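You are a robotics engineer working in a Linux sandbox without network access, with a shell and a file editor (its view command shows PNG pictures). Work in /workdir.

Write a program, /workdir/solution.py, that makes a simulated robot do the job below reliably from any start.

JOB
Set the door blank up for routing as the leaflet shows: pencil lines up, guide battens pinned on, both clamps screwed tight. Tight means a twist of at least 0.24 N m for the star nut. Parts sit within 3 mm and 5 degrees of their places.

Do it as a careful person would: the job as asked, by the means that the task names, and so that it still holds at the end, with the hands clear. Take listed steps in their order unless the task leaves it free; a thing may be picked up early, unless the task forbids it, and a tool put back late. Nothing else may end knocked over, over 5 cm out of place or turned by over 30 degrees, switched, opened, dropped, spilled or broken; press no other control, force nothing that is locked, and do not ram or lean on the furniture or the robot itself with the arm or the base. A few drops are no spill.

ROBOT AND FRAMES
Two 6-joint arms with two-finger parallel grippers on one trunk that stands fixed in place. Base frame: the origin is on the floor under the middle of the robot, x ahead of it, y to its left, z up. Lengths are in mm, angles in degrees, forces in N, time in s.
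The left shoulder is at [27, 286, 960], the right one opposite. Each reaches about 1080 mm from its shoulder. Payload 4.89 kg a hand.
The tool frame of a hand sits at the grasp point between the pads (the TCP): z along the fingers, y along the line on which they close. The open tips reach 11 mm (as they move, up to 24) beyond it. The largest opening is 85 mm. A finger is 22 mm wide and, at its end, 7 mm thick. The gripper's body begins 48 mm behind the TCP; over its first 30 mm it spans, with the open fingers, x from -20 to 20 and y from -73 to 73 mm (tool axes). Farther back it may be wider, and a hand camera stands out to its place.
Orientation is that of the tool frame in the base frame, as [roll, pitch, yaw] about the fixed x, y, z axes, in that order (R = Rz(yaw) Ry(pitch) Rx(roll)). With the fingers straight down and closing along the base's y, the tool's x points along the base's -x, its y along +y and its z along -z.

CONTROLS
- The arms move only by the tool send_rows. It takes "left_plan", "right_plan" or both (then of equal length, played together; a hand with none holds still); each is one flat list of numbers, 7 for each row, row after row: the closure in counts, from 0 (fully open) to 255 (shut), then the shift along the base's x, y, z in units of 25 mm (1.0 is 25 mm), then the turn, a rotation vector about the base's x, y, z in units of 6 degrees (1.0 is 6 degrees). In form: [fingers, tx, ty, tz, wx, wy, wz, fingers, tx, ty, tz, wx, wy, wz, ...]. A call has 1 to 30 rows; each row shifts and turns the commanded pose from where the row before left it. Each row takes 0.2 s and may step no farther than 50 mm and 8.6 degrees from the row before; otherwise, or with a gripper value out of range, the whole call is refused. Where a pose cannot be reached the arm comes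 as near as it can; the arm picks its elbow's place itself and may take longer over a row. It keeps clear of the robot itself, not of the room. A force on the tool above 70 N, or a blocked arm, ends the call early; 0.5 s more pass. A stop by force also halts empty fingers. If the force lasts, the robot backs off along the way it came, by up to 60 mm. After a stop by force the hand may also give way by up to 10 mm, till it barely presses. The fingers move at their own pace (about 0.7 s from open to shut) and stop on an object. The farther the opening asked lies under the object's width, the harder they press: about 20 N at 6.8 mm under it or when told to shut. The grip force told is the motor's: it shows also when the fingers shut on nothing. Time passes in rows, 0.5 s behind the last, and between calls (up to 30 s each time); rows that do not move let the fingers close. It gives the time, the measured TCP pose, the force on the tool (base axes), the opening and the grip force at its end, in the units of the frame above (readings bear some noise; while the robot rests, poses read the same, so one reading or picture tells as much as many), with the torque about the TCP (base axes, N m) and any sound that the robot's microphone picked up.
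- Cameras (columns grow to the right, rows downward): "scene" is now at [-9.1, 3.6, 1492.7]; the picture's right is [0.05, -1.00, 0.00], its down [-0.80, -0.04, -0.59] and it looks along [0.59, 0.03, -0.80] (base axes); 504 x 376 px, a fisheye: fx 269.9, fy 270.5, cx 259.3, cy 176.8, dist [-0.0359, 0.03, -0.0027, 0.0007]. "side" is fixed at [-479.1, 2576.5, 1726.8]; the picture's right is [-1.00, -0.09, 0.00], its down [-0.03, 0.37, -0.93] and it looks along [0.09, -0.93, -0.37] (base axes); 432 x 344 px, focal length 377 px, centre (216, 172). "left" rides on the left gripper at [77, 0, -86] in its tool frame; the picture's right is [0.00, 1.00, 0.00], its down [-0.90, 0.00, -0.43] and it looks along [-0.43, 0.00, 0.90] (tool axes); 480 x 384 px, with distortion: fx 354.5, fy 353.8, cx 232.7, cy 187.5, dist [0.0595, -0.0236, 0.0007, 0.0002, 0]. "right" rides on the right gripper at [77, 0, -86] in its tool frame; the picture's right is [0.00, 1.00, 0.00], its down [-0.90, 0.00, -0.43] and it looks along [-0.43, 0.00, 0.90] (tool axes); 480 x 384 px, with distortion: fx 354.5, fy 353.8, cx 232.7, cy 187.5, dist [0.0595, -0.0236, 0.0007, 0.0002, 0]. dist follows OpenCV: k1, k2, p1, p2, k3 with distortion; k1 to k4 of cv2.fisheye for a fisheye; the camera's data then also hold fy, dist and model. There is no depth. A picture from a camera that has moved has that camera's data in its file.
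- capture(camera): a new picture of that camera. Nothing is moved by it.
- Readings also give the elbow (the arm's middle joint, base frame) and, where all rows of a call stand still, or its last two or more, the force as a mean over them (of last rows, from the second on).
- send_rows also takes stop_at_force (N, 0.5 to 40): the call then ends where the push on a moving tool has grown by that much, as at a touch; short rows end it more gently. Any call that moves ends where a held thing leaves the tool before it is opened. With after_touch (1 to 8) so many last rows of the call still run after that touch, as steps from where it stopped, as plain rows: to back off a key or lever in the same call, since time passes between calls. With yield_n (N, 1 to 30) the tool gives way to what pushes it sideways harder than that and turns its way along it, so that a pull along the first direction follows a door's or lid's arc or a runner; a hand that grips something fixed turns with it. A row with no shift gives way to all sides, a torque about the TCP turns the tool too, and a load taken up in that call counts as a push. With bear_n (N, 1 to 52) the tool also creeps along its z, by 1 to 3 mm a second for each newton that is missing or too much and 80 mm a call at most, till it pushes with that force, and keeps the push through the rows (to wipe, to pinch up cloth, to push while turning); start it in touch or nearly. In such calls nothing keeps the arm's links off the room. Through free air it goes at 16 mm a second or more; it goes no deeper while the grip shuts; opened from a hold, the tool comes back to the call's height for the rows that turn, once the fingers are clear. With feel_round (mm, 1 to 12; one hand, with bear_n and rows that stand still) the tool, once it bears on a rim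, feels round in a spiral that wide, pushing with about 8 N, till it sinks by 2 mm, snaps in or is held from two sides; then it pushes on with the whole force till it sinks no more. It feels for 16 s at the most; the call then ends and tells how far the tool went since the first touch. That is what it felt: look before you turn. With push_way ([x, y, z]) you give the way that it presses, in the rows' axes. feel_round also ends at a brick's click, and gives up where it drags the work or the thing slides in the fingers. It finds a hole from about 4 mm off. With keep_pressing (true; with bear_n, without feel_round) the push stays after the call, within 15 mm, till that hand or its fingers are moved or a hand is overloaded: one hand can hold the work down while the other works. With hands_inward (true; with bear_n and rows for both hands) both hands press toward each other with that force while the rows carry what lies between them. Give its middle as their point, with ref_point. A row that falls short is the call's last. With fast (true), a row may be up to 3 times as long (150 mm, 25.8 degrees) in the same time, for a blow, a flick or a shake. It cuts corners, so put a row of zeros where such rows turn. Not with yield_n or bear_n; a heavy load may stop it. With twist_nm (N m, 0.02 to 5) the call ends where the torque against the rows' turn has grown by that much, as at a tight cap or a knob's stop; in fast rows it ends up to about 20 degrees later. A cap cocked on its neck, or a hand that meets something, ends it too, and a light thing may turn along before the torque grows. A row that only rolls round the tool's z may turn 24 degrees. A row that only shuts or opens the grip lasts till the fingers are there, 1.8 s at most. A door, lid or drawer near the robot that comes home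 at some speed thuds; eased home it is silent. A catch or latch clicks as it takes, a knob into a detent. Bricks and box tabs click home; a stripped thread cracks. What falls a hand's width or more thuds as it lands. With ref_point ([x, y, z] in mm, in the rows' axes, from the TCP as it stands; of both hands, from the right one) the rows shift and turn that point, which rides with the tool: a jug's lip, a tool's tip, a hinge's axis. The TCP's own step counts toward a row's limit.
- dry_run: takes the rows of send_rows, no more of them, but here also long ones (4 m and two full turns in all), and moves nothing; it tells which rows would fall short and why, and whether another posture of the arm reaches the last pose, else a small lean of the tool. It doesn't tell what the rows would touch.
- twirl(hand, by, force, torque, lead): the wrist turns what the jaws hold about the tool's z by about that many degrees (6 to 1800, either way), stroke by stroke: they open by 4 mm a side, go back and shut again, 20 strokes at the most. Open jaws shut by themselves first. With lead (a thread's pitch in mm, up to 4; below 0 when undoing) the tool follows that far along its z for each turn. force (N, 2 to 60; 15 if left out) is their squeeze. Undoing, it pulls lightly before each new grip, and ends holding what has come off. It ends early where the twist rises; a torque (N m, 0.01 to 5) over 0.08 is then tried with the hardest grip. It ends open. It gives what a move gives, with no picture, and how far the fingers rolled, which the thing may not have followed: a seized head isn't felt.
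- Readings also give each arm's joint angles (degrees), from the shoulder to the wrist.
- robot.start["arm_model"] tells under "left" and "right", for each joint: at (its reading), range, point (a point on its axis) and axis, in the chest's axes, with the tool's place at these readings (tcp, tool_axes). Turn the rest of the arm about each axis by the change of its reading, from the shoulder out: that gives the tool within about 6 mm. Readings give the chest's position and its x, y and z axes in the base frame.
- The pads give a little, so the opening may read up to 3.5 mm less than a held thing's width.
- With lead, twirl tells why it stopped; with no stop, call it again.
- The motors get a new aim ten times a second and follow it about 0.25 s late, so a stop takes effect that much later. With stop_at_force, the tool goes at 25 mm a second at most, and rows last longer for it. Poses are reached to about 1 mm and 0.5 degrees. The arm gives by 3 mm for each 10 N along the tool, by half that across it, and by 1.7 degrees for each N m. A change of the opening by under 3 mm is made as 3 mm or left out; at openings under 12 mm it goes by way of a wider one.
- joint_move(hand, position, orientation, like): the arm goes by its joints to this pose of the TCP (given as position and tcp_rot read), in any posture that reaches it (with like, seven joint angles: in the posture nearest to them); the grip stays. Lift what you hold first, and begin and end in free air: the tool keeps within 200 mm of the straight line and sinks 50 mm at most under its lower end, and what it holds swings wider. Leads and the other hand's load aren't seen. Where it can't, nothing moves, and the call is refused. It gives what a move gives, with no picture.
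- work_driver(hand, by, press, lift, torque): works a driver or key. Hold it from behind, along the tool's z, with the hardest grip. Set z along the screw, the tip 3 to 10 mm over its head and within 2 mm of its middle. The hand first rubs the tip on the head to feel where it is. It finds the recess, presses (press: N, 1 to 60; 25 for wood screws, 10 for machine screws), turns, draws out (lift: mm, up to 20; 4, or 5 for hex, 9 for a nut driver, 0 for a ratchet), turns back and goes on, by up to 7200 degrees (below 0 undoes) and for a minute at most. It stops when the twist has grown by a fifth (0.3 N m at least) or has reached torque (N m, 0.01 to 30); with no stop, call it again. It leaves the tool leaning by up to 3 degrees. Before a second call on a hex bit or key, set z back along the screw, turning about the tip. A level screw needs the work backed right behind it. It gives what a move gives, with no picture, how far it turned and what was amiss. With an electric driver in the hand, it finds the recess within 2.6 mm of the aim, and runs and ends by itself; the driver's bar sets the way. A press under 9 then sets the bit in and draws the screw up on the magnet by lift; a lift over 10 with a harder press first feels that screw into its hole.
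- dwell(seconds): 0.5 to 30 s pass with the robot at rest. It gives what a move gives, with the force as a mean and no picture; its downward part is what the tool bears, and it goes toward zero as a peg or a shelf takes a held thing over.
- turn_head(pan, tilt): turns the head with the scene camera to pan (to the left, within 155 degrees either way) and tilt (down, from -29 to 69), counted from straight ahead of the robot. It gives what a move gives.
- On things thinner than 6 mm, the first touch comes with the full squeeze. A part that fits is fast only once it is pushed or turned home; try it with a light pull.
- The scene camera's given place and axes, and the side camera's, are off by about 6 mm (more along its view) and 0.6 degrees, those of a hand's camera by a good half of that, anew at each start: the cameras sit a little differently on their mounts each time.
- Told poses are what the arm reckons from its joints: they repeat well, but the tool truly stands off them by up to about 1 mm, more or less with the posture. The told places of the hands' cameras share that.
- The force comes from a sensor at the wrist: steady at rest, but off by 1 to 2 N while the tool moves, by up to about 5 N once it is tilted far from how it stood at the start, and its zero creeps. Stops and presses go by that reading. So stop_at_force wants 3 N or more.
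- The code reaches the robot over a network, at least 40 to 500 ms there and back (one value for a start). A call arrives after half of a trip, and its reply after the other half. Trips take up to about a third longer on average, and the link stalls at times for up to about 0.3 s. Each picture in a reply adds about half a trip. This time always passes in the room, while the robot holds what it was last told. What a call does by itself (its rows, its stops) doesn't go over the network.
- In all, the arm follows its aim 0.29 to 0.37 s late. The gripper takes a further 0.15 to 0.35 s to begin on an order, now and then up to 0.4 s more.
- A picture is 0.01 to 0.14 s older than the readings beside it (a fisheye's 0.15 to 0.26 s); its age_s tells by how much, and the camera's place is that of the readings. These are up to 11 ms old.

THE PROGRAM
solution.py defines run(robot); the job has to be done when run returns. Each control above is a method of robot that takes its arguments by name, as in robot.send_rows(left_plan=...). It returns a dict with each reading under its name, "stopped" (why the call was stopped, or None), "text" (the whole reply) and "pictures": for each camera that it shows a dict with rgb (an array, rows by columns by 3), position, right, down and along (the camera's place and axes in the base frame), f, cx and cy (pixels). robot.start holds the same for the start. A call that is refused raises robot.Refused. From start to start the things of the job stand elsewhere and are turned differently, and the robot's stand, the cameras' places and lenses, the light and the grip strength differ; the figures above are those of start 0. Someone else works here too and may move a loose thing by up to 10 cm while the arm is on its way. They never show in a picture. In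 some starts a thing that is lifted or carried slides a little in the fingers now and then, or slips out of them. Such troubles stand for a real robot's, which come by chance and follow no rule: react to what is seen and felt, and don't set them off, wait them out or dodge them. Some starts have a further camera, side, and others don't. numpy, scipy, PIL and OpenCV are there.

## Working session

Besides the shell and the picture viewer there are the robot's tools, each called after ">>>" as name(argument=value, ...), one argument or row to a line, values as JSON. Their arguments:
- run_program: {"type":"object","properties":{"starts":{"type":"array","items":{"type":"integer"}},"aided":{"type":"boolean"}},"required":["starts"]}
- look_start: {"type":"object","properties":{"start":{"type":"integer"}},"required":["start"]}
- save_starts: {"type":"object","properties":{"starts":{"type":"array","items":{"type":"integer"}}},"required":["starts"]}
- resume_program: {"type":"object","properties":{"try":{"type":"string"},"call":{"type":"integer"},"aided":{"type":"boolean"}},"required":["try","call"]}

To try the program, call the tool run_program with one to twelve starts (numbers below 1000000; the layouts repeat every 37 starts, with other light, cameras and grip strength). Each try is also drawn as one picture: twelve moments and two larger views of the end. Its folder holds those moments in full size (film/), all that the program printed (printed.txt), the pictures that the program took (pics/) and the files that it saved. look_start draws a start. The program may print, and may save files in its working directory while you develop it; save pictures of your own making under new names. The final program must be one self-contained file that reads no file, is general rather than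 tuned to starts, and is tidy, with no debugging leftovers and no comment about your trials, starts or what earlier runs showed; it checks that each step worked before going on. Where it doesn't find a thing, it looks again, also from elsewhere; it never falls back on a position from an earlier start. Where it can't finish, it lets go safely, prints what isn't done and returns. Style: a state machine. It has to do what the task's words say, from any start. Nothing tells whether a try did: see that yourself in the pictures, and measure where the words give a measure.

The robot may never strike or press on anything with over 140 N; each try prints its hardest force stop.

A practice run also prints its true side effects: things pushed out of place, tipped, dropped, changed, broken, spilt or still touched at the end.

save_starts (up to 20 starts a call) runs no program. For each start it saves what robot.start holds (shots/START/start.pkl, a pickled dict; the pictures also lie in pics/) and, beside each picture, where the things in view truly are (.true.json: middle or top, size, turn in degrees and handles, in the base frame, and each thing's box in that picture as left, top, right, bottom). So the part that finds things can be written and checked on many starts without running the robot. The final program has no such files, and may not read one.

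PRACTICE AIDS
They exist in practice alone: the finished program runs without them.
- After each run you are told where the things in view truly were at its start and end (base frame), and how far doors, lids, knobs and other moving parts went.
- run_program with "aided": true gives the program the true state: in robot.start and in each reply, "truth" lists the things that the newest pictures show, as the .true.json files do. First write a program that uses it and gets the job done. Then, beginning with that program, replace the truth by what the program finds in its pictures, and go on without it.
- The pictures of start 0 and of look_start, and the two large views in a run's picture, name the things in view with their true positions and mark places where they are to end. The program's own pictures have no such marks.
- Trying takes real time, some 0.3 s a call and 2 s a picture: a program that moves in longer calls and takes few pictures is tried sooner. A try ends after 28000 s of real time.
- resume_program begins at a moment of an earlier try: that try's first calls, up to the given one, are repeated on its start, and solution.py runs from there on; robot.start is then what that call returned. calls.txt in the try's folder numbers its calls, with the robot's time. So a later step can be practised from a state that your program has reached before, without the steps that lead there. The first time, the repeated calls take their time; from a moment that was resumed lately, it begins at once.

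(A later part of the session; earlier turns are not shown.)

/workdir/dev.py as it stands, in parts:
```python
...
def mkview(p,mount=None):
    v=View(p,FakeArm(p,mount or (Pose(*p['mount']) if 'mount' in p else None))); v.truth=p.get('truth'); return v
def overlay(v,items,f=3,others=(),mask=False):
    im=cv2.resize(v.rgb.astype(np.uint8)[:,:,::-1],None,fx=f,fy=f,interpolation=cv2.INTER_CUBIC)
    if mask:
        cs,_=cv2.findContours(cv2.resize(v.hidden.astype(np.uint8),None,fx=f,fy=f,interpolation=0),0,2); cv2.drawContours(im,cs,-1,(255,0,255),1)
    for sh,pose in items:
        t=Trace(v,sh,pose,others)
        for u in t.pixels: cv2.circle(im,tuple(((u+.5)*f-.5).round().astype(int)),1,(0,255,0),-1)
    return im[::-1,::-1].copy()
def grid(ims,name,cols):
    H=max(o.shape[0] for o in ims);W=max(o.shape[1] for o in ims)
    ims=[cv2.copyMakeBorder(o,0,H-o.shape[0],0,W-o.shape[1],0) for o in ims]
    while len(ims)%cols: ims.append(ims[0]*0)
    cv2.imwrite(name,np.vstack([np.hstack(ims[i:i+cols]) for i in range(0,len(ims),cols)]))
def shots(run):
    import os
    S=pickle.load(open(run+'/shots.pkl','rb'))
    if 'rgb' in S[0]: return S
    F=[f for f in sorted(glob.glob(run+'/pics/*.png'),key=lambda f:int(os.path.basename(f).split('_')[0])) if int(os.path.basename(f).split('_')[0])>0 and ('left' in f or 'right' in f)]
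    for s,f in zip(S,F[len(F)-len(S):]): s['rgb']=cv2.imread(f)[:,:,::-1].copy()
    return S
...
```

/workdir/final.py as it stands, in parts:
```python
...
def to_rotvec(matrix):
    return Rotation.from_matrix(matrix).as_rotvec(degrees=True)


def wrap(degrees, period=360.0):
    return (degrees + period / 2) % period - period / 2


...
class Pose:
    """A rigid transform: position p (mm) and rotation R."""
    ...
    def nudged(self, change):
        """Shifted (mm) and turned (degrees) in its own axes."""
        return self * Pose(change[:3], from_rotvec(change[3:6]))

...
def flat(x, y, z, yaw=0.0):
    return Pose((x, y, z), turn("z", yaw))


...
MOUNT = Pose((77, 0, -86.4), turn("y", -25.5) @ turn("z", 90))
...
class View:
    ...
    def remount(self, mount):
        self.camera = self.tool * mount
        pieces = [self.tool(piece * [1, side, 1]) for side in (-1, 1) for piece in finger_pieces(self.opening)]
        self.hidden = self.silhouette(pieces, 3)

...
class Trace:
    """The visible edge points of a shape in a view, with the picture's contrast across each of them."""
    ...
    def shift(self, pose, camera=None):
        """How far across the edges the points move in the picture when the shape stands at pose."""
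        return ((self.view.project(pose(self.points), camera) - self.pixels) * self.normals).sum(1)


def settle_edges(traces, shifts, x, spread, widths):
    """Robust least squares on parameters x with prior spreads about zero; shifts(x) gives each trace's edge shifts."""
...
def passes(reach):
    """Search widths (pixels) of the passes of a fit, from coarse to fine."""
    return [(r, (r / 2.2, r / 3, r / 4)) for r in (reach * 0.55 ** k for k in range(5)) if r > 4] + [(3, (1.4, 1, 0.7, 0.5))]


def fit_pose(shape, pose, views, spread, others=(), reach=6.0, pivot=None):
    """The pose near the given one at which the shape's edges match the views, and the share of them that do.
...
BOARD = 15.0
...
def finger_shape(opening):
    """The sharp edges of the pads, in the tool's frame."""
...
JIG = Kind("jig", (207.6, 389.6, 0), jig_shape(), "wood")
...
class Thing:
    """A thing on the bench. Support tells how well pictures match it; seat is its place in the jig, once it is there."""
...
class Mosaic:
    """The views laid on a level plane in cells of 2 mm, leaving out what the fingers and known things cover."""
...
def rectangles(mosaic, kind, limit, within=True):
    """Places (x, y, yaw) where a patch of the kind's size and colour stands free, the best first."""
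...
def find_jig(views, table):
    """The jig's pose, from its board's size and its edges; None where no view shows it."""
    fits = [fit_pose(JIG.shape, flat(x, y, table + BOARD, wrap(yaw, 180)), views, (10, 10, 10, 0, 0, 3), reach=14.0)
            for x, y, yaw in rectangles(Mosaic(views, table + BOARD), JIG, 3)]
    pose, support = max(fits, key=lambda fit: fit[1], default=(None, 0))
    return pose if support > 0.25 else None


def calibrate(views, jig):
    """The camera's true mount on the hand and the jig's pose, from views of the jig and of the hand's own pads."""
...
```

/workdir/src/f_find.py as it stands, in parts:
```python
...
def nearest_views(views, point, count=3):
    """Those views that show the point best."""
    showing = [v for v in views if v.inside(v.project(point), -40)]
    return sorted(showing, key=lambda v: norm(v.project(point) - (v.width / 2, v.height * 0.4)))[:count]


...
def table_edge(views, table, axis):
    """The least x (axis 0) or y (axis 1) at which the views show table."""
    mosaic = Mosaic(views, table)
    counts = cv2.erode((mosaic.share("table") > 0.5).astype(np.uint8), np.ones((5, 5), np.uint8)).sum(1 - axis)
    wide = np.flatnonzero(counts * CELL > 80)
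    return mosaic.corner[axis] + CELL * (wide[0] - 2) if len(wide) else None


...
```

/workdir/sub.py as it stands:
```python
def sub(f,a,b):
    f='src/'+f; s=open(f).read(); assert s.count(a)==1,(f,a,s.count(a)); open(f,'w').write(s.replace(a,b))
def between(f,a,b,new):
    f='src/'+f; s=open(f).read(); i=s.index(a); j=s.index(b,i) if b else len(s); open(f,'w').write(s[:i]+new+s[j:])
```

View /workdir/v/a1.png

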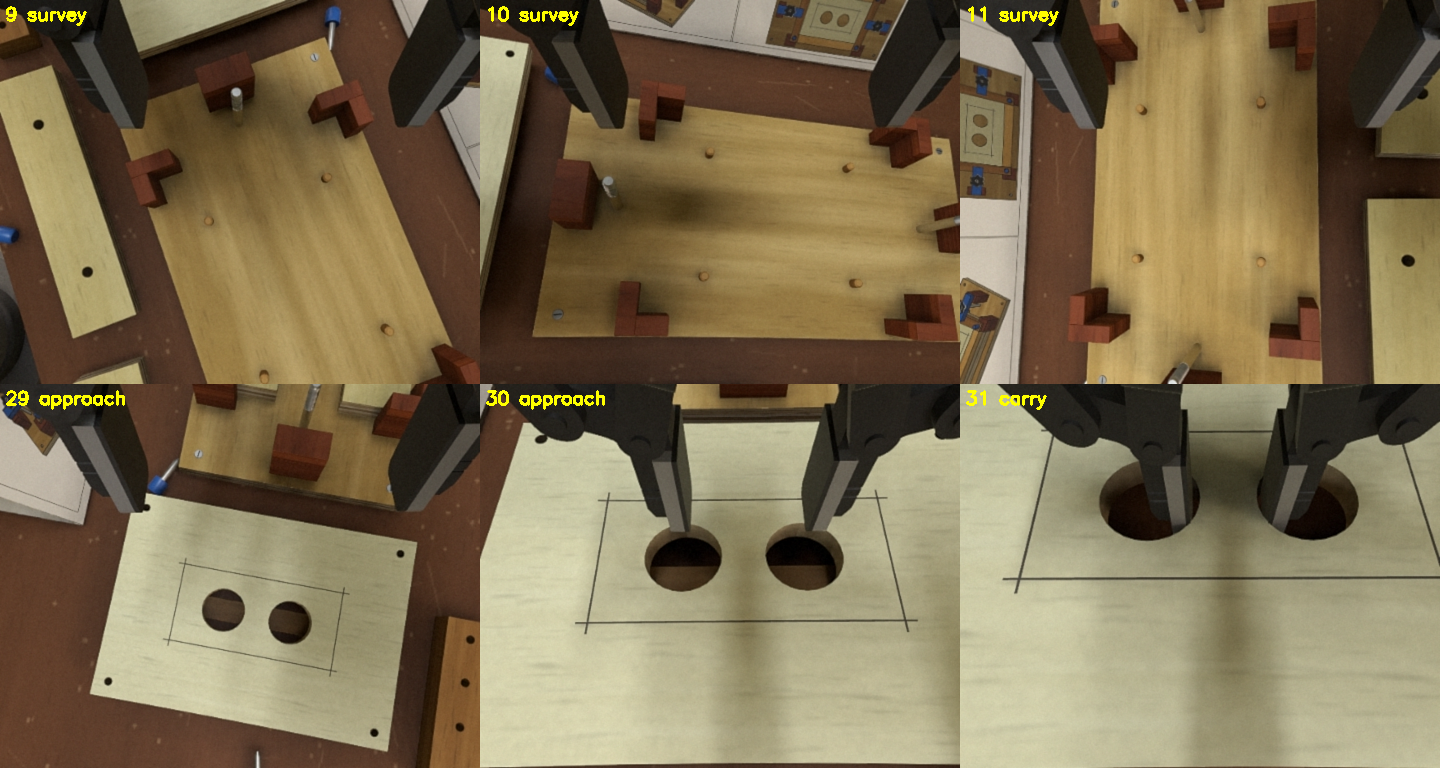

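View /workdir/v/a2.png

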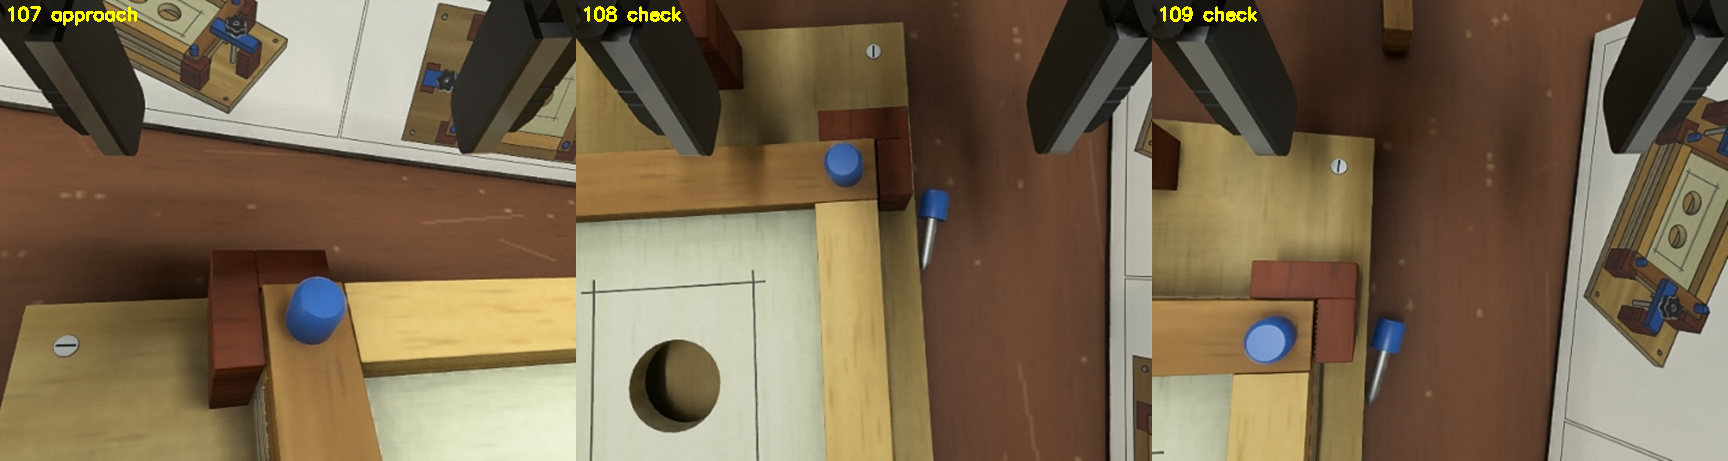

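```bash
cd /workdir && cat > t46.py <<'EOF'
exec(open('dev.py').read())
R='runs/029_start121'; S=shots(R)
V=[mkview(s,MOUNT) for s in S[1:9]]
jig=find_jig(V,740.0); print(jig)
own=[v for v in V if v.hand=='left']+[mkview(S[i],MOUNT) for i in (9,10,11)]
m,j,s=calibrate(own,jig); print(m.p-MOUNT.p,to_rotvec(MOUNT.R.T@m.R),j,s)
grid([overlay(v,[(JIG.shape,j),(finger_shape(v.opening),v.tool)],2) for v in own[-3:]]+[overlay(own[3],[(JIG.shape,j)],2)],'v/a.png',2)
m,j,s=calibrate(own,flat(840,-40,755)); print(m.p-MOUNT.p,to_rotvec(MOUNT.R.T@m.R),j,s)
for v in own: print(fit_pose(JIG.shape,j,[v],(2,2,2,0.3,0.3,0.3)))
EOF
python3 t46.py; grep -o 'left \[[^;]*;[^;]*;' runs/0[12]*/log.txt | awk '{print $NF}' | sort | uniq -c | tr '\n' ' '; echo;  grep -o 'right \[[^;]*;[^;]*;' runs/0[12]*/log.txt | awk '{print $NF}' | sort | uniq -c | tr '\n' ' '
```

```text
(838.4, -46.1, 757.3; yaw -1.26, lean 0.00)
[ 3.88  3.48 -2.04] [0.17 0.75 0.48] (839.1, -40.9, 754.7; yaw -0.30, lean 0.00) 0.7035675048828125
[-0.05 -0.75 -3.38] [0.46 0.16 0.17] (842.2, -41.6, 756.3; yaw 0.09, lean 0.00) 0.35996758937835693
((842.2, -41.6, 756.3; yaw 0.09, lean 0.00), 0.0)
((842.2, -41.6, 756.3; yaw 0.09, lean 0.00), 0.0)
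((840.8, -39.8, 759.3; yaw 0.15, lean 0.70), 0.47681260108947754)
((842.0, -41.1, 755.4; yaw 0.13, lean 0.62), 0.44373199343681335)
((842.6, -41.8, 757.2; yaw -0.22, lean 0.62), 0.5551518201828003)
((842.4, -41.4, 756.4; yaw 0.13, lean 0.32), 0.3812646269798279)
((842.6, -43.7, 753.0; yaw 0.21, lean 0.22), 0.36810895800590515)
      1 0.49;       1 0.70;       2 0.84;       3 0.86;       3 0.87;       6 0.88;       4 0.89;       3 0.90;      11 0.91;      15 0.92;      12 0.93;       6 0.94; 
      2 0.85;       2 0.86;       3 0.87;       6 0.88;       8 0.89;       5 0.90;      16 0.91;       9 0.92;      10 0.93;       4 0.94; 
```

View /workdir/v/a.png

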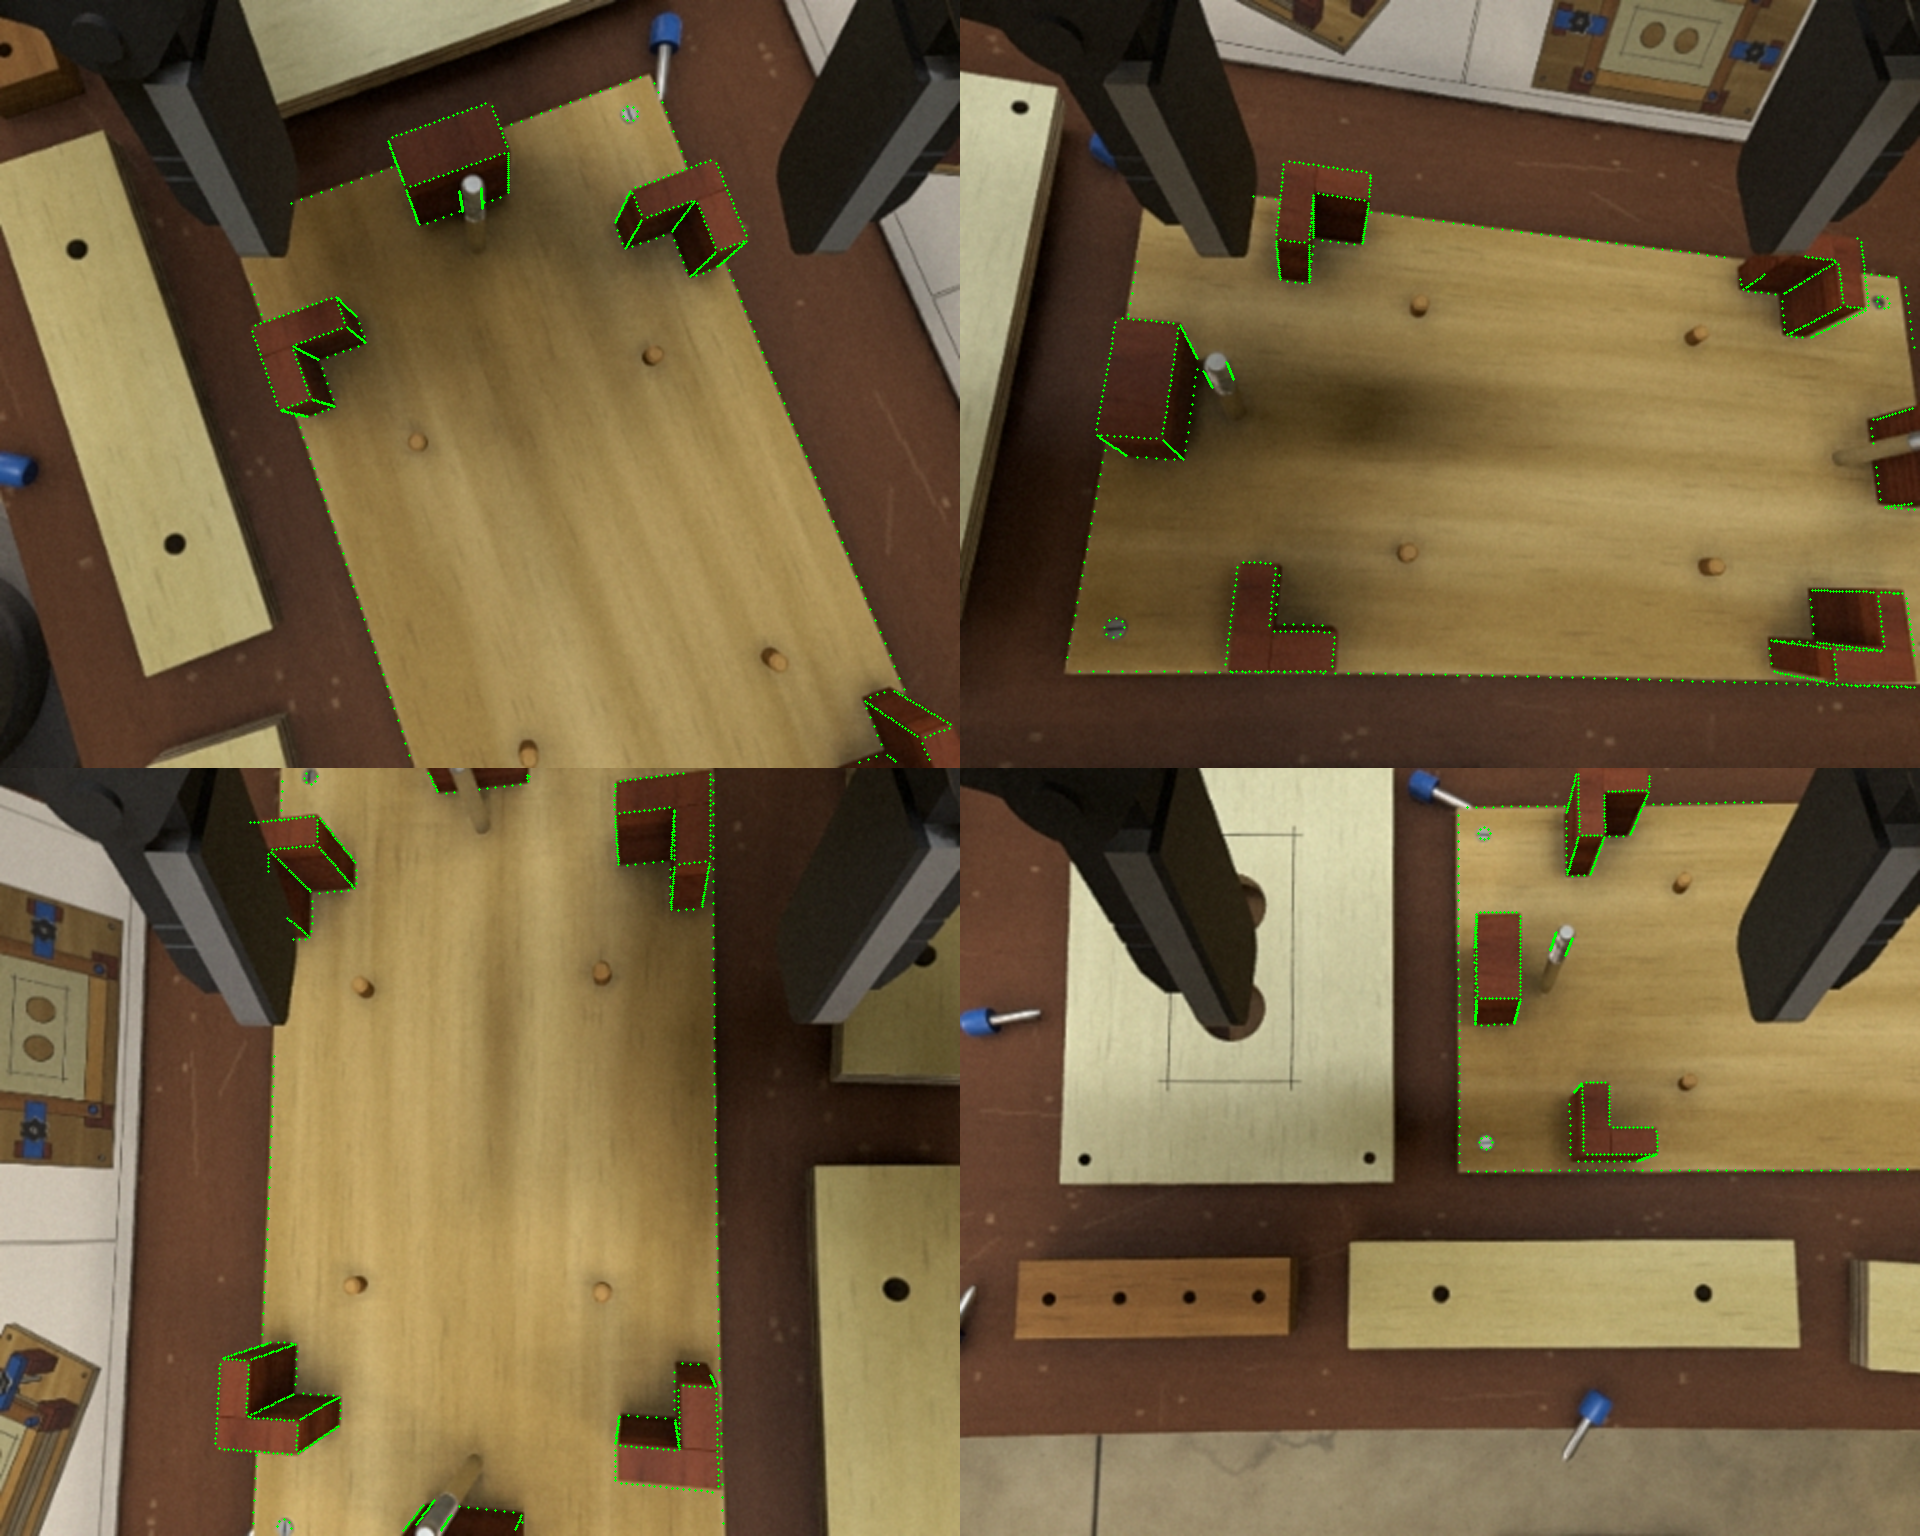

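```bash
cd /workdir && cat > t47.py <<'EOF'
exec(open('dev.py').read())
import time,sys
def calib(views, jig, schedule):
    spread = (2.5, 2.5, 2.5, 0.4, 0.4, 0.4, 6, 6, 6, 0, 0, 2)
    x = np.zeros(12); hist=[]
    for reach,pads in schedule:
      for width, widths in passes(reach):
        for view in views:
            view.remount(MOUNT.nudged(x))
        on_jig = [t for t in (Trace(v, JIG.shape, jig.nudged(x[6:]), reach=width) for v in views) if t.count]
        on_pads = [Trace(v, finger_shape(v.opening), v.tool, reach=1.5 * width, masked=False) for v in views[-2:]*pads]
        def shifts(values):
            mount, pose = MOUNT.nudged(values), jig.nudged(values[6:])
            return ([t.shift(pose, t.view.tool * mount) for t in on_jig]
                    + [t.shift(t.view.tool, t.view.tool * mount) for t in on_pads])
        x, matched = settle_edges(on_jig + on_pads, shifts, x, spread, widths)
      hist.append(matched.mean())
    return x[:6],np.array(hist)
R='runs/029_start121'; S=shots(R)
V=[mkview(s,MOUNT) for s in S[1:9]]
jig=find_jig(V,740.0); print(jig)
own=[v for v in V if v.hand=='left']+[mkview(S[i],MOUNT) for i in (9,10,11)]
rng=np.random.default_rng(0)
for j in (jig,flat(840,-40,755),flat(845,-34,752,1),flat(833,-35,759,-1)):
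  for sch in ([(10,1),(3,1)],[(10,1)]*3,[(20,1),(10,1),(3,1)],[(20,0),(10,1),(3,1)],[(20,0),(20,1),(10,1)]):
    t0=time.time(); print(sch,*calib(own,j,sch),'%.1f'%(time.time()-t0))
EOF
python3 t47.py; python3 - <<'EOF'
t=open('/workdir/runs/029_start147/log.txt').read(); print(t[:700])
EOF
```

```text
(838.4, -46.1, 757.3; yaw -1.26, lean 0.00)
[(10, 1), (3, 1)] [ 3.48 -2.62 -3.51  0.17  0.75  0.48] [0.58 0.7 ] 0.2
[(10, 1), (10, 1), (10, 1)] [ 7.82 -2.66 -3.36  0.22  0.01  0.35] [0.58 0.91 0.9 ] 0.6
[(20, 1), (10, 1), (3, 1)] [ 7.82 -2.66 -3.35  0.22  0.01  0.35] [0.9  0.9  0.91] 0.5
[(20, 0), (10, 1), (3, 1)] [ 7.81 -2.66 -3.35  0.22  0.01  0.35] [0.91 0.9  0.91] 0.5
[(20, 0), (20, 1), (10, 1)] [ 7.82 -2.66 -3.36  0.22  0.01  0.35] [0.91 0.9  0.9 ] 0.7
[(10, 1), (3, 1)] [-0.75  1.5  -3.02  0.46  0.16  0.17] [0.36 0.36] 0.2
[(10, 1), (10, 1), (10, 1)] [ 7.83 -2.68 -3.34  0.22  0.01  0.35] [0.36 0.46 0.9 ] 0.5
[(20, 1), (10, 1), (3, 1)] [ 7.82 -2.66 -3.35  0.22  0.01  0.35] [0.9  0.9  0.91] 0.5
[(20, 0), (10, 1), (3, 1)] [ 7.82 -2.66 -3.35  0.22  0.01  0.35] [0.91 0.9  0.91] 0.5
[(20, 0), (20, 1), (10, 1)] [ 7.82 -2.66 -3.36  0.22  0.01  0.35] [0.91 0.9  0.9 ] 0.7
[(10, 1), (3, 1)] [-0.34  3.58  0.76  0.1   0.37 -0.18] [0.4 0.4] 0.2
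[(10, 1), (10, 1), (10, 1)] [ 1.47  5.95  2.78  0.54  0.21 -0.07] [0.4  0.41 0.41] 0.5
[(20, 1), (10, 1), (3, 1)] [-1.75  5.03  3.23  0.37  0.7  -0.04] [0.39 0.39 0.39] 0.5
[(20, 0), (10, 1), (3, 1)] [ 3.06  4.46  1.21  0.29 -0.08 -0.  ] [0.43 0.41 0.41] 0.5
[(20, 0), (20, 1), (10, 1)] [-0.39 10.05  0.63  1.13  0.58 -0.14] [0.43 0.38 0.4 ] 0.7
[(10, 1), (3, 1)] [-1.89  0.51  1.73  0.6   0.65  0.47] [0.26 0.27] 0.2
[(10, 1), (10, 1), (10, 1)] [-1.9   0.05 -0.62  0.81  0.86  1.62] [0.26 0.26 0.39] 0.5
[(20, 1), (10, 1), (3, 1)] [ 7.81 -2.67 -3.35  0.22  0.01  0.35] [0.43 0.85 0.91] 0.5
[(20, 0), (10, 1), (3, 1)] [ 2.38 -2.32 -4.13  0.33  0.96  0.57] [0.44 0.59 0.69] 0.5
[(20, 0), (20, 1), (10, 1)] [ 7.82 -2.66 -3.36  0.22  0.01  0.35] [0.44 0.9  0.9 ] 0.8
[find_wall] #0; [survey] #1; #2; #3; #4; #5; #6; #7; #8; left [-1.5 -1.94 0.87] (1236.4, -23.6, 756.3; yaw -83.92, lean 0.00) 0.49; SETBACK the jig's edges don't match in the left hand's pictures ; [recover] [survey] #9; #10; #11; #12; #13; #14; #15; #16; #17; #18; #19; left [-1.2 -1.81 1.2 ] (840.6, 10.4, 755.7; yaw -0.03, lean 0.00) 0.87; #20; #21; #22; right [4.98 0.63 -2.65] (840.6, 9.1, 756.2; yaw -0.12, lean 0.00) 0.94; 740.93 -611.00 596.00 16; 
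[choose@51] right backing strip at (672.3, -120.9, 740.6; yaw 93.74, lean 0.00) 0 [93.74 8. 0. ] cost 0.9 (57.0, 0.0, 0.0; yaw 90.00, lean 0.00); [approach] #23; #24; backing strip at (671.5, -121.1, 740.4; yaw 93.76, lean 0.00) [-0.35 0.11 0.
```

```bash
cd /workdir && cat > t48.py <<'EOF'
exec(open('dev.py').read())
import time,sys
for R in sorted(glob.glob('runs/029_*')+glob.glob('runs/027_*')):
    S=shots(R); V=[mkview(s,MOUNT) for s in S[1:9]]
    out=[]
    for x,y,yaw in rectangles(Mosaic(V,755),JIG,4):
        p,s=fit_pose(JIG.shape, flat(x, y, 755, wrap(yaw, 180)), V, (10, 10, 10, 0, 0, 3), reach=14.0)
        out.append('(%.0f %.0f %.0f)->%.0f %.0f %.1f s%.2f n%d'%(x,y,yaw,*p.p[:2],p.yaw,s,sum(Trace(v,JIG.shape,p).count for v in V)))
    print(R[5:],' | '.join(out),flush=True)
EOF
python3 t48.py
```

```text
027_start1 (837 -45 178)->838 -44 -0.7 s0.42 n2482 | (1189 -59 92)->1190 -62 -88.7 s0.24 n1341 | (840 301 84)->840 299 83.4 s0.10 n2298 | (1169 76 101)->1175 74 -81.1 s0.18 n1399
027_start14 (841 -44 0)->839 -44 0.2 s0.69 n2430 | (1218 40 94)->1220 42 -84.9 s0.31 n980 | (836 266 92)->834 265 -88.9 s0.15 n2205 | (1223 -97 89)->1223 -94 90.7 s0.25 n1067
027_start16 (842 -39 0)->843 -44 0.1 s0.51 n2490 | (1227 27 94)->1231 29 -85.2 s0.22 n833 | (839 271 92)->841 269 -89.4 s0.17 n2217 | (1227 156 99)->1232 161 -81.8 s0.19 n927
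027_start18 (837 -38 0)->838 -40 0.5 s0.77 n2479 | (1231 -151 89)->1234 -156 88.2 s0.30 n894 | (1220 -4 99)->1220 5 -79.7 s0.24 n873 | (951 288 79)->948 287 78.4 s0.10 n2172
027_start19 (841 -37 0)->840 -38 0.1 s0.64 n2448 | (1190 -41 92)->1193 -42 -88.6 s0.27 n1341 | (1190 -173 89)->1194 -170 88.9 s0.35 n1057 | (906 285 96)->908 283 -84.2 s0.15 n2144
027_start20 (838 13 0)->837 11 -0.2 s0.68 n2196 | (985 -687 89)->995 -688 90.1 s0.15 n521 | (1231 -47 92)->1229 -45 -87.3 s0.27 n934 | (1229 80 94)->1233 79 -86.1 s0.28 n1088
027_start21 (839 -40 0)->840 -42 -0.4 s0.49 n2506 | (1226 -33 92)->1228 -32 -87.5 s0.25 n960 | (929 287 87)->936 287 85.3 s0.13 n2319 | (1198 -160 75)->1199 -156 74.0 s0.18 n1069
027_start23 (841 -41 0)->841 -43 0.6 s0.55 n2520 | (1230 -142 96)->1234 -142 -84.5 s0.33 n883 | (848 304 84)->848 300 84.9 s0.10 n2175 | (1200 -8 108)->1204 -9 -71.8 s0.22 n1180
027_start25 (839 -36 0)->841 -36 -0.7 s0.59 n2459 | (1160 58 99)->1162 60 -81.2 s0.29 n1596 | (840 330 87)->843 330 84.7 s0.16 n2202 | (1190 -112 99)->1199 -115 -81.3 s0.31 n1171
027_start27 (842 -38 0)->841 -42 -0.0 s0.75 n2451 | (1228 42 94)->1237 43 -86.3 s0.34 n914 | (824 308 82)->819 310 81.5 s0.12 n2359 | (1169 164 118)->1166 162 -61.9 s0.19 n1240
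027_start30 (1221 -62 82)->1224 -63 82.0 s0.35 n1065 | (837 -44 0)->835 -40 0.4 s0.56 n2440 | (1230 73 89)->1235 71 87.7 s0.33 n1100 | (813 264 63)->813 266 62.5 s0.15 n2373
027_start31 (843 -40 0)->840 -41 0.1 s0.62 n2399 | (1210 -83 89)->1208 -82 88.8 s0.29 n1131 | (1212 45 89)->1212 41 88.5 s0.30 n1127 | (843 303 92)->843 304 -88.3 s0.11 n2234
029_start111 (835 -41 178)->837 -39 -0.7 s0.58 n2421 | (1228 -142 92)->1223 -148 -89.8 s0.34 n834 | (813 325 84)->817 327 84.6 s0.16 n2380 | (1210 -16 101)->1209 -18 -78.7 s0.19 n1152
029_start113 (839 -43 0)->841 -43 -0.3 s0.62 n2539 | (1229 40 87)->1233 43 86.9 s0.30 n999 | (1215 -94 89)->1213 -97 88.8 s0.28 n1098 | (914 313 89)->917 312 87.7 s0.17 n2275
029_start115 (842 9 0)->839 9 0.1 s0.75 n2191 | (1031 -700 89)->1056 -711 89.8 s0.12 n600 | (1207 -26 92)->1207 -27 -89.7 s0.28 n1088 | (915 331 94)->917 323 -85.3 s0.12 n2117
029_start118 (839 -38 0)->840 -41 0.2 s0.57 n2505 | (1191 -29 79)->1194 -28 80.7 s0.23 n1131 | (805 294 94)->807 295 -86.2 s0.11 n2316 | (1209 97 87)->1208 95 86.3 s0.37 n1129
029_start121 (837 -47 178)->838 -46 -1.3 s0.36 n2492 | (1206 -87 92)->1208 -84 -89.0 s0.33 n1208 | (808 269 92)->803 268 -89.2 s0.12 n2412 | (1208 54 89)->1206 56 90.4 s0.31 n1208
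029_start126 (843 -43 0)->843 -42 0.3 s0.70 n2467 | (1230 37 96)->1238 37 -83.5 s0.30 n791 | (823 268 89)->823 264 89.3 s0.12 n2252 | (1228 166 96)->1230 170 -84.4 s0.33 n904
029_start130 (843 -41 0)->842 -43 -0.0 s0.69 n2454 | (1195 -120 89)->1195 -119 89.5 s0.34 n1168 | (908 283 92)->905 284 -88.6 s0.14 n2097 | (1169 8 104)->1168 8 -75.1 s0.20 n1532
029_start132 (837 -41 0)->837 -42 0.3 s0.64 n2499 | (1230 -118 99)->1238 -121 -83.0 s0.30 n906 | (1192 13 111)->1192 12 -68.0 s0.22 n1146 | (916 281 84)->917 285 84.0 s0.15 n2161
029_start143 (840 -39 0)->841 -37 -0.6 s0.67 n2471 | (1187 3 94)->1191 -0 -86.5 s0.31 n1202 | (1188 -123 89)->1188 -125 88.7 s0.26 n1132 | (834 281 87)->836 285 85.3 s0.10 n2322
029_start145 (842 -35 0)->839 -36 -0.2 s0.62 n2373 | (1205 -40 96)->1205 -42 -83.5 s0.27 n1264 | (1225 -184 99)->1224 -187 -82.5 s0.33 n1027 | (902 283 87)->897 287 85.9 s0.10 n2052
029_start146 (837 -43 0)->838 -44 -0.8 s0.49 n2519 | (1204 -90 89)->1204 -90 90.0 s0.26 n1128 | (818 267 92)->816 267 -86.4 s0.13 n2288 | (1228 50 79)->1222 50 81.2 s0.31 n1145
029_start147 (1025 -698 89)->1035 -695 90.1 s0.13 n497 | (792 -676 89)->792 -681 89.4 s0.11 n645 | (1230 -14 94)->1230 -16 -84.7 s0.30 n823 | (1224 113 96)->1221 116 -82.7 s0.30 n1083
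```

```bash
cd /workdir && cat > e1.py <<'EOF'
from sub import *
between('f_find.py','def find_jig(','def table_edge(','''def find_jig(views, table):
    """The jig's pose, from its board's size and its edges; None where no view shows it.

    Each view judges a place by itself, as the cameras' mounts are not yet known well."""
    fit = lambda pose, some: fit_pose(JIG.shape, pose, some, (10, 10, 10, 0, 0, 3), reach=14.0)
    jigs = []
    for x, y, yaw in rectangles(Mosaic(views, table + BOARD), JIG, 9):
        pose, _ = fit(flat(x, y, table + BOARD, wrap(yaw, 180)), views)
        jigs.append(Thing(JIG, pose, sum(fit(pose, [view])[1] for view in nearest_views(views, pose.p)) / 3))
    return next((jig.pose for jig in ranked(jigs) if jig.support > 0.4), None)


def calibrate(views, jig):
    """The camera's true mount on the hand and the jig's pose, from views of the jig and of the hand's own pads."""
    spread, random, fits = np.array([3, 3, 3, 0.4, 0.4, 0.4, 6, 6, 6, 0, 0, 2]), np.random.default_rng(0), []
    while len(fits) < 8 and all(support < 0.83 for support, _ in fits):
        x = random.normal(0, spread / 2) * bool(fits)
        for width, widths in passes(20.0) + passes(10.0) + passes(3.0):
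            for view in views:
                view.remount(MOUNT.nudged(x))
            on_jig = [t for t in (Trace(v, JIG.shape, jig.nudged(x[6:]), reach=width) for v in views) if t.count]
            on_pads = [Trace(v, finger_shape(v.opening), v.tool, reach=1.5 * width, masked=False) for v in views[-2:]]

            def shifts(values):
                mount, pose = MOUNT.nudged(values), jig.nudged(values[6:])
                return ([t.shift(pose, t.view.tool * mount) for t in on_jig]
                        + [t.shift(t.view.tool, t.view.tool * mount) for t in on_pads])

            x, matched = settle_edges(on_jig + on_pads, shifts, x, spread, widths)
        fits.append((float(matched.mean()), x))
    support, x = max(fits, key=lambda fit: fit[0])
    for view in views:
        view.remount(MOUNT.nudged(x))
    return MOUNT.nudged(x), jig.nudged(x[6:]), support


''')
EOF
python3 e1.py; cat > t48.py <<'EOF'
exec(open('dev.py').read())
import time,sys,os
_r=ranked
def ranked(t):
    global L
    L=_r(t); return L
for R in sorted(glob.glob('runs/029_*')+glob.glob('runs/027_*')+glob.glob('runs/014_*')):
    S=shots(R); V=[mkview(s,MOUNT) for s in S[1:9]]; t0=time.time()
    j=find_jig(V,740.); out=[j,np.array([t.support for t in L[:3]]),len(L),'%.0fs'%(time.time()-t0)]
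    o=0 if R[-3:]!='147' else 8
    for h,idx in (('left',(9,10,11)),('right',(12,13,14))):
        m,jj,s=calibrate([v for v in V if v.hand==h]+[mkview(S[i+o],MOUNT) for i in idx],j)
        out+=[(m.p-Pose(*S[24]['job']['mounts'][h]).p).round(1),'%.2f'%s]
    print(R[5:],*out,flush=True)
EOF
python3 t48.py
```

```text
014_start11 (839.0, -41.4, 755.7; yaw 0.06, lean 0.00) [0.95 0.4  0.22] 4 3s [-0.  0.  0.] 0.94 [ 0.  0. -0.] 0.93
014_start33 (839.8, -37.5, 749.6; yaw -0.23, lean 0.00) [0.93 0.4  0.29] 5 3s [-0.  0. -0.] 0.86 [ 0.  0. -0.] 0.91
014_start40 (838.9, 7.7, 751.7; yaw -0.51, lean 0.00) [0.88 0.22 0.21] 6 4s [ 0.  0. -0.] 0.84 [-0.  0. -0.] 0.94
014_start42 (840.1, -39.1, 756.6; yaw 0.92, lean 0.00) [0.93 0.28 0.26] 4 3s [ 0. -0.  0.] 0.89 [-0. -0.  0.] 0.90
014_start49 (839.8, -42.1, 752.3; yaw -0.02, lean 0.00) [0.93 0.39 0.37] 6 3s [-0.  0. -0.] 0.88 [-0.  0. -0.] 0.92
014_start54 (840.1, -45.6, 758.6; yaw 0.40, lean 0.00) [0.9  0.38 0.34] 5 3s [-0. -0.  0.] 0.92 [-0.  0.  0.] 0.87
014_start59 (840.1, -40.2, 757.5; yaw -0.06, lean 0.00) [0.93 0.23 0.21] 4 3s [0. 0. 0.] 0.91 [-0. -0.  0.] 0.93
014_start6 (842.4, -43.8, 754.4; yaw 0.04, lean 0.00) [0.95 0.39 0.23] 4 3s [ 0. -0. -0.] 0.92 [-0. -0. -0.] 0.92
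014_start61 (837.2, -41.2, 755.2; yaw 0.07, lean 0.00) [0.93 0.36 0.23] 4 3s [0. 0. 0.] 0.89 [ 0.  0. -0.] 0.90
014_start66 (841.6, -40.9, 746.5; yaw -0.47, lean 0.00) [0.92 0.41 0.36] 5 3s [-0.  0. -0.] 0.86 [ 0. -0. -0.] 0.94
027_start1 (837.7, -44.5, 757.2; yaw -0.70, lean 0.00) [0.93 0.31 0.14] 4 3s [0. 0. 0.] 0.88 [ 0. -0. -0.] 0.89
027_start14 (838.9, -44.3, 761.6; yaw 0.22, lean 0.00) [0.9  0.32 0.23] 5 3s [-0.  0. -0.] 0.91 [ 0. -0.  0.] 0.85
027_start16 (842.9, -43.7, 754.0; yaw 0.08, lean 0.00) [0.91 0.22 0.19] 4 3s [-0.  0. -0.] 0.90 [ 0. -0.  0.] 0.89
027_start18 (838.0, -40.1, 752.4; yaw 0.55, lean 0.00) [0.95 0.5  0.4 ] 6 3s [ 0.  0. -0.] 0.94 [ 0.  0. -0.] 0.93
027_start19 (840.2, -37.8, 755.0; yaw 0.07, lean 0.00) [0.94 0.4  0.22] 5 3s [-0.  0. -0.] 0.92 [ 0.  0. -0.] 0.91
027_start20 (837.4, 11.1, 754.3; yaw -0.24, lean 0.00) [0.93 0.31 0.21] 5 3s [ 0. -0.  0.] 0.88 [ 0. -0.  0.] 0.88
027_start21 (840.4, -41.8, 753.6; yaw -0.40, lean 0.00) [0.91 0.23 0.22] 4 3s [ 0.  0. -0.] 0.92 [-0. -0. -0.] 0.88
027_start23 (840.7, -43.0, 752.7; yaw 0.61, lean 0.00) [0.94 0.5  0.26] 5 3s [0. 0. 0.] 0.91 [ 0. -0. -0.] 0.91
027_start25 (841.5, -36.2, 751.3; yaw -0.66, lean 0.00) [0.95 0.41 0.21] 4 2s [-0.  0.  0.] 0.93 [ 0.  0. -0.] 0.91
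027_start27 (841.3, -42.5, 756.6; yaw -0.03, lean 0.00) [0.93 0.28 0.22] 4 2s [-0. -0. -0.] 0.89 [-0. -0.  0.] 0.93
027_start30 (835.3, -40.4, 759.2; yaw 0.37, lean 0.00) [0.93 0.36 0.31] 4 3s [-0.  0. -0.] 0.93 [-0.  0.  0.] 0.93
027_start31 (840.4, -40.8, 760.6; yaw 0.06, lean 0.00) [0.9  0.34 0.26] 5 3s [-0.  0.  0.] 0.89 [ 0. -0.  0.] 0.88
029_start111 (836.5, -39.2, 758.0; yaw -0.70, lean 0.00) [0.94 0.49 0.34] 5 3s [ 0.  0. -0.] 0.93 [-0. -0.  0.] 0.91
029_start113 (840.8, -42.6, 748.8; yaw -0.25, lean 0.00) [0.93 0.4  0.26] 4 3s [-0. -0. -0.] 0.92 [ 0.  0. -0.] 0.92
029_start115 (839.2, 9.4, 755.5; yaw 0.13, lean 0.00) [0.91 0.24 0.23] 6 4s [-0. -0.  0.] 0.92 [ 0. -0. -0.] 0.88
029_start118 (839.9, -41.1, 752.1; yaw 0.23, lean 0.00) [0.95 0.43 0.2 ] 6 3s [ 0. -0.  0.] 0.88 [ 0.  0. -0.] 0.93
029_start121 (838.4, -46.1, 757.3; yaw -1.26, lean 0.00) [0.94 0.3  0.22] 5 3s [-0.   4.3  0.2] 0.90 [ 0. -0.  0.] 0.90
029_start126 (842.7, -42.0, 754.8; yaw 0.28, lean 0.00) [0.92 0.46 0.26] 4 3s [-0.  0. -0.] 0.92 [ 0.  0. -0.] 0.89
029_start130 (841.8, -42.9, 757.6; yaw -0.02, lean 0.00) [0.89 0.39 0.19] 4 3s [-0.1  0.1  0.1] 0.88 [ 0. -0. -0.] 0.91
029_start132 (836.8, -42.5, 755.0; yaw 0.34, lean 0.00) [0.92 0.46 0.36] 5 3s [-0.  0. -0.] 0.94 [-0. -0.  0.] 0.88
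029_start143 (840.6, -37.4, 752.0; yaw -0.60, lean 0.00) [0.94 0.35 0.23] 5 3s [-0.  0. -0.] 0.91 [ 0.  0. -0.] 0.92
029_start145 (839.4, -35.9, 758.2; yaw -0.18, lean 0.00) [0.94 0.41 0.24] 4 3s [ 0.  0. -0.] 0.90 [-0. -0.  0.] 0.91
029_start146 (837.8, -43.8, 753.1; yaw -0.77, lean 0.00) [0.94 0.26 0.24] 4 3s [0. 0. 0.] 0.93 [0. 0. 0.] 0.88
029_start147 (844.0, 9.5, 751.1; yaw 0.46, lean 0.00) [0.88 0.37 0.22] 6 3s [ 0.  -0.   0.1] 0.86 [ 0. -0. -0.] 0.94
```

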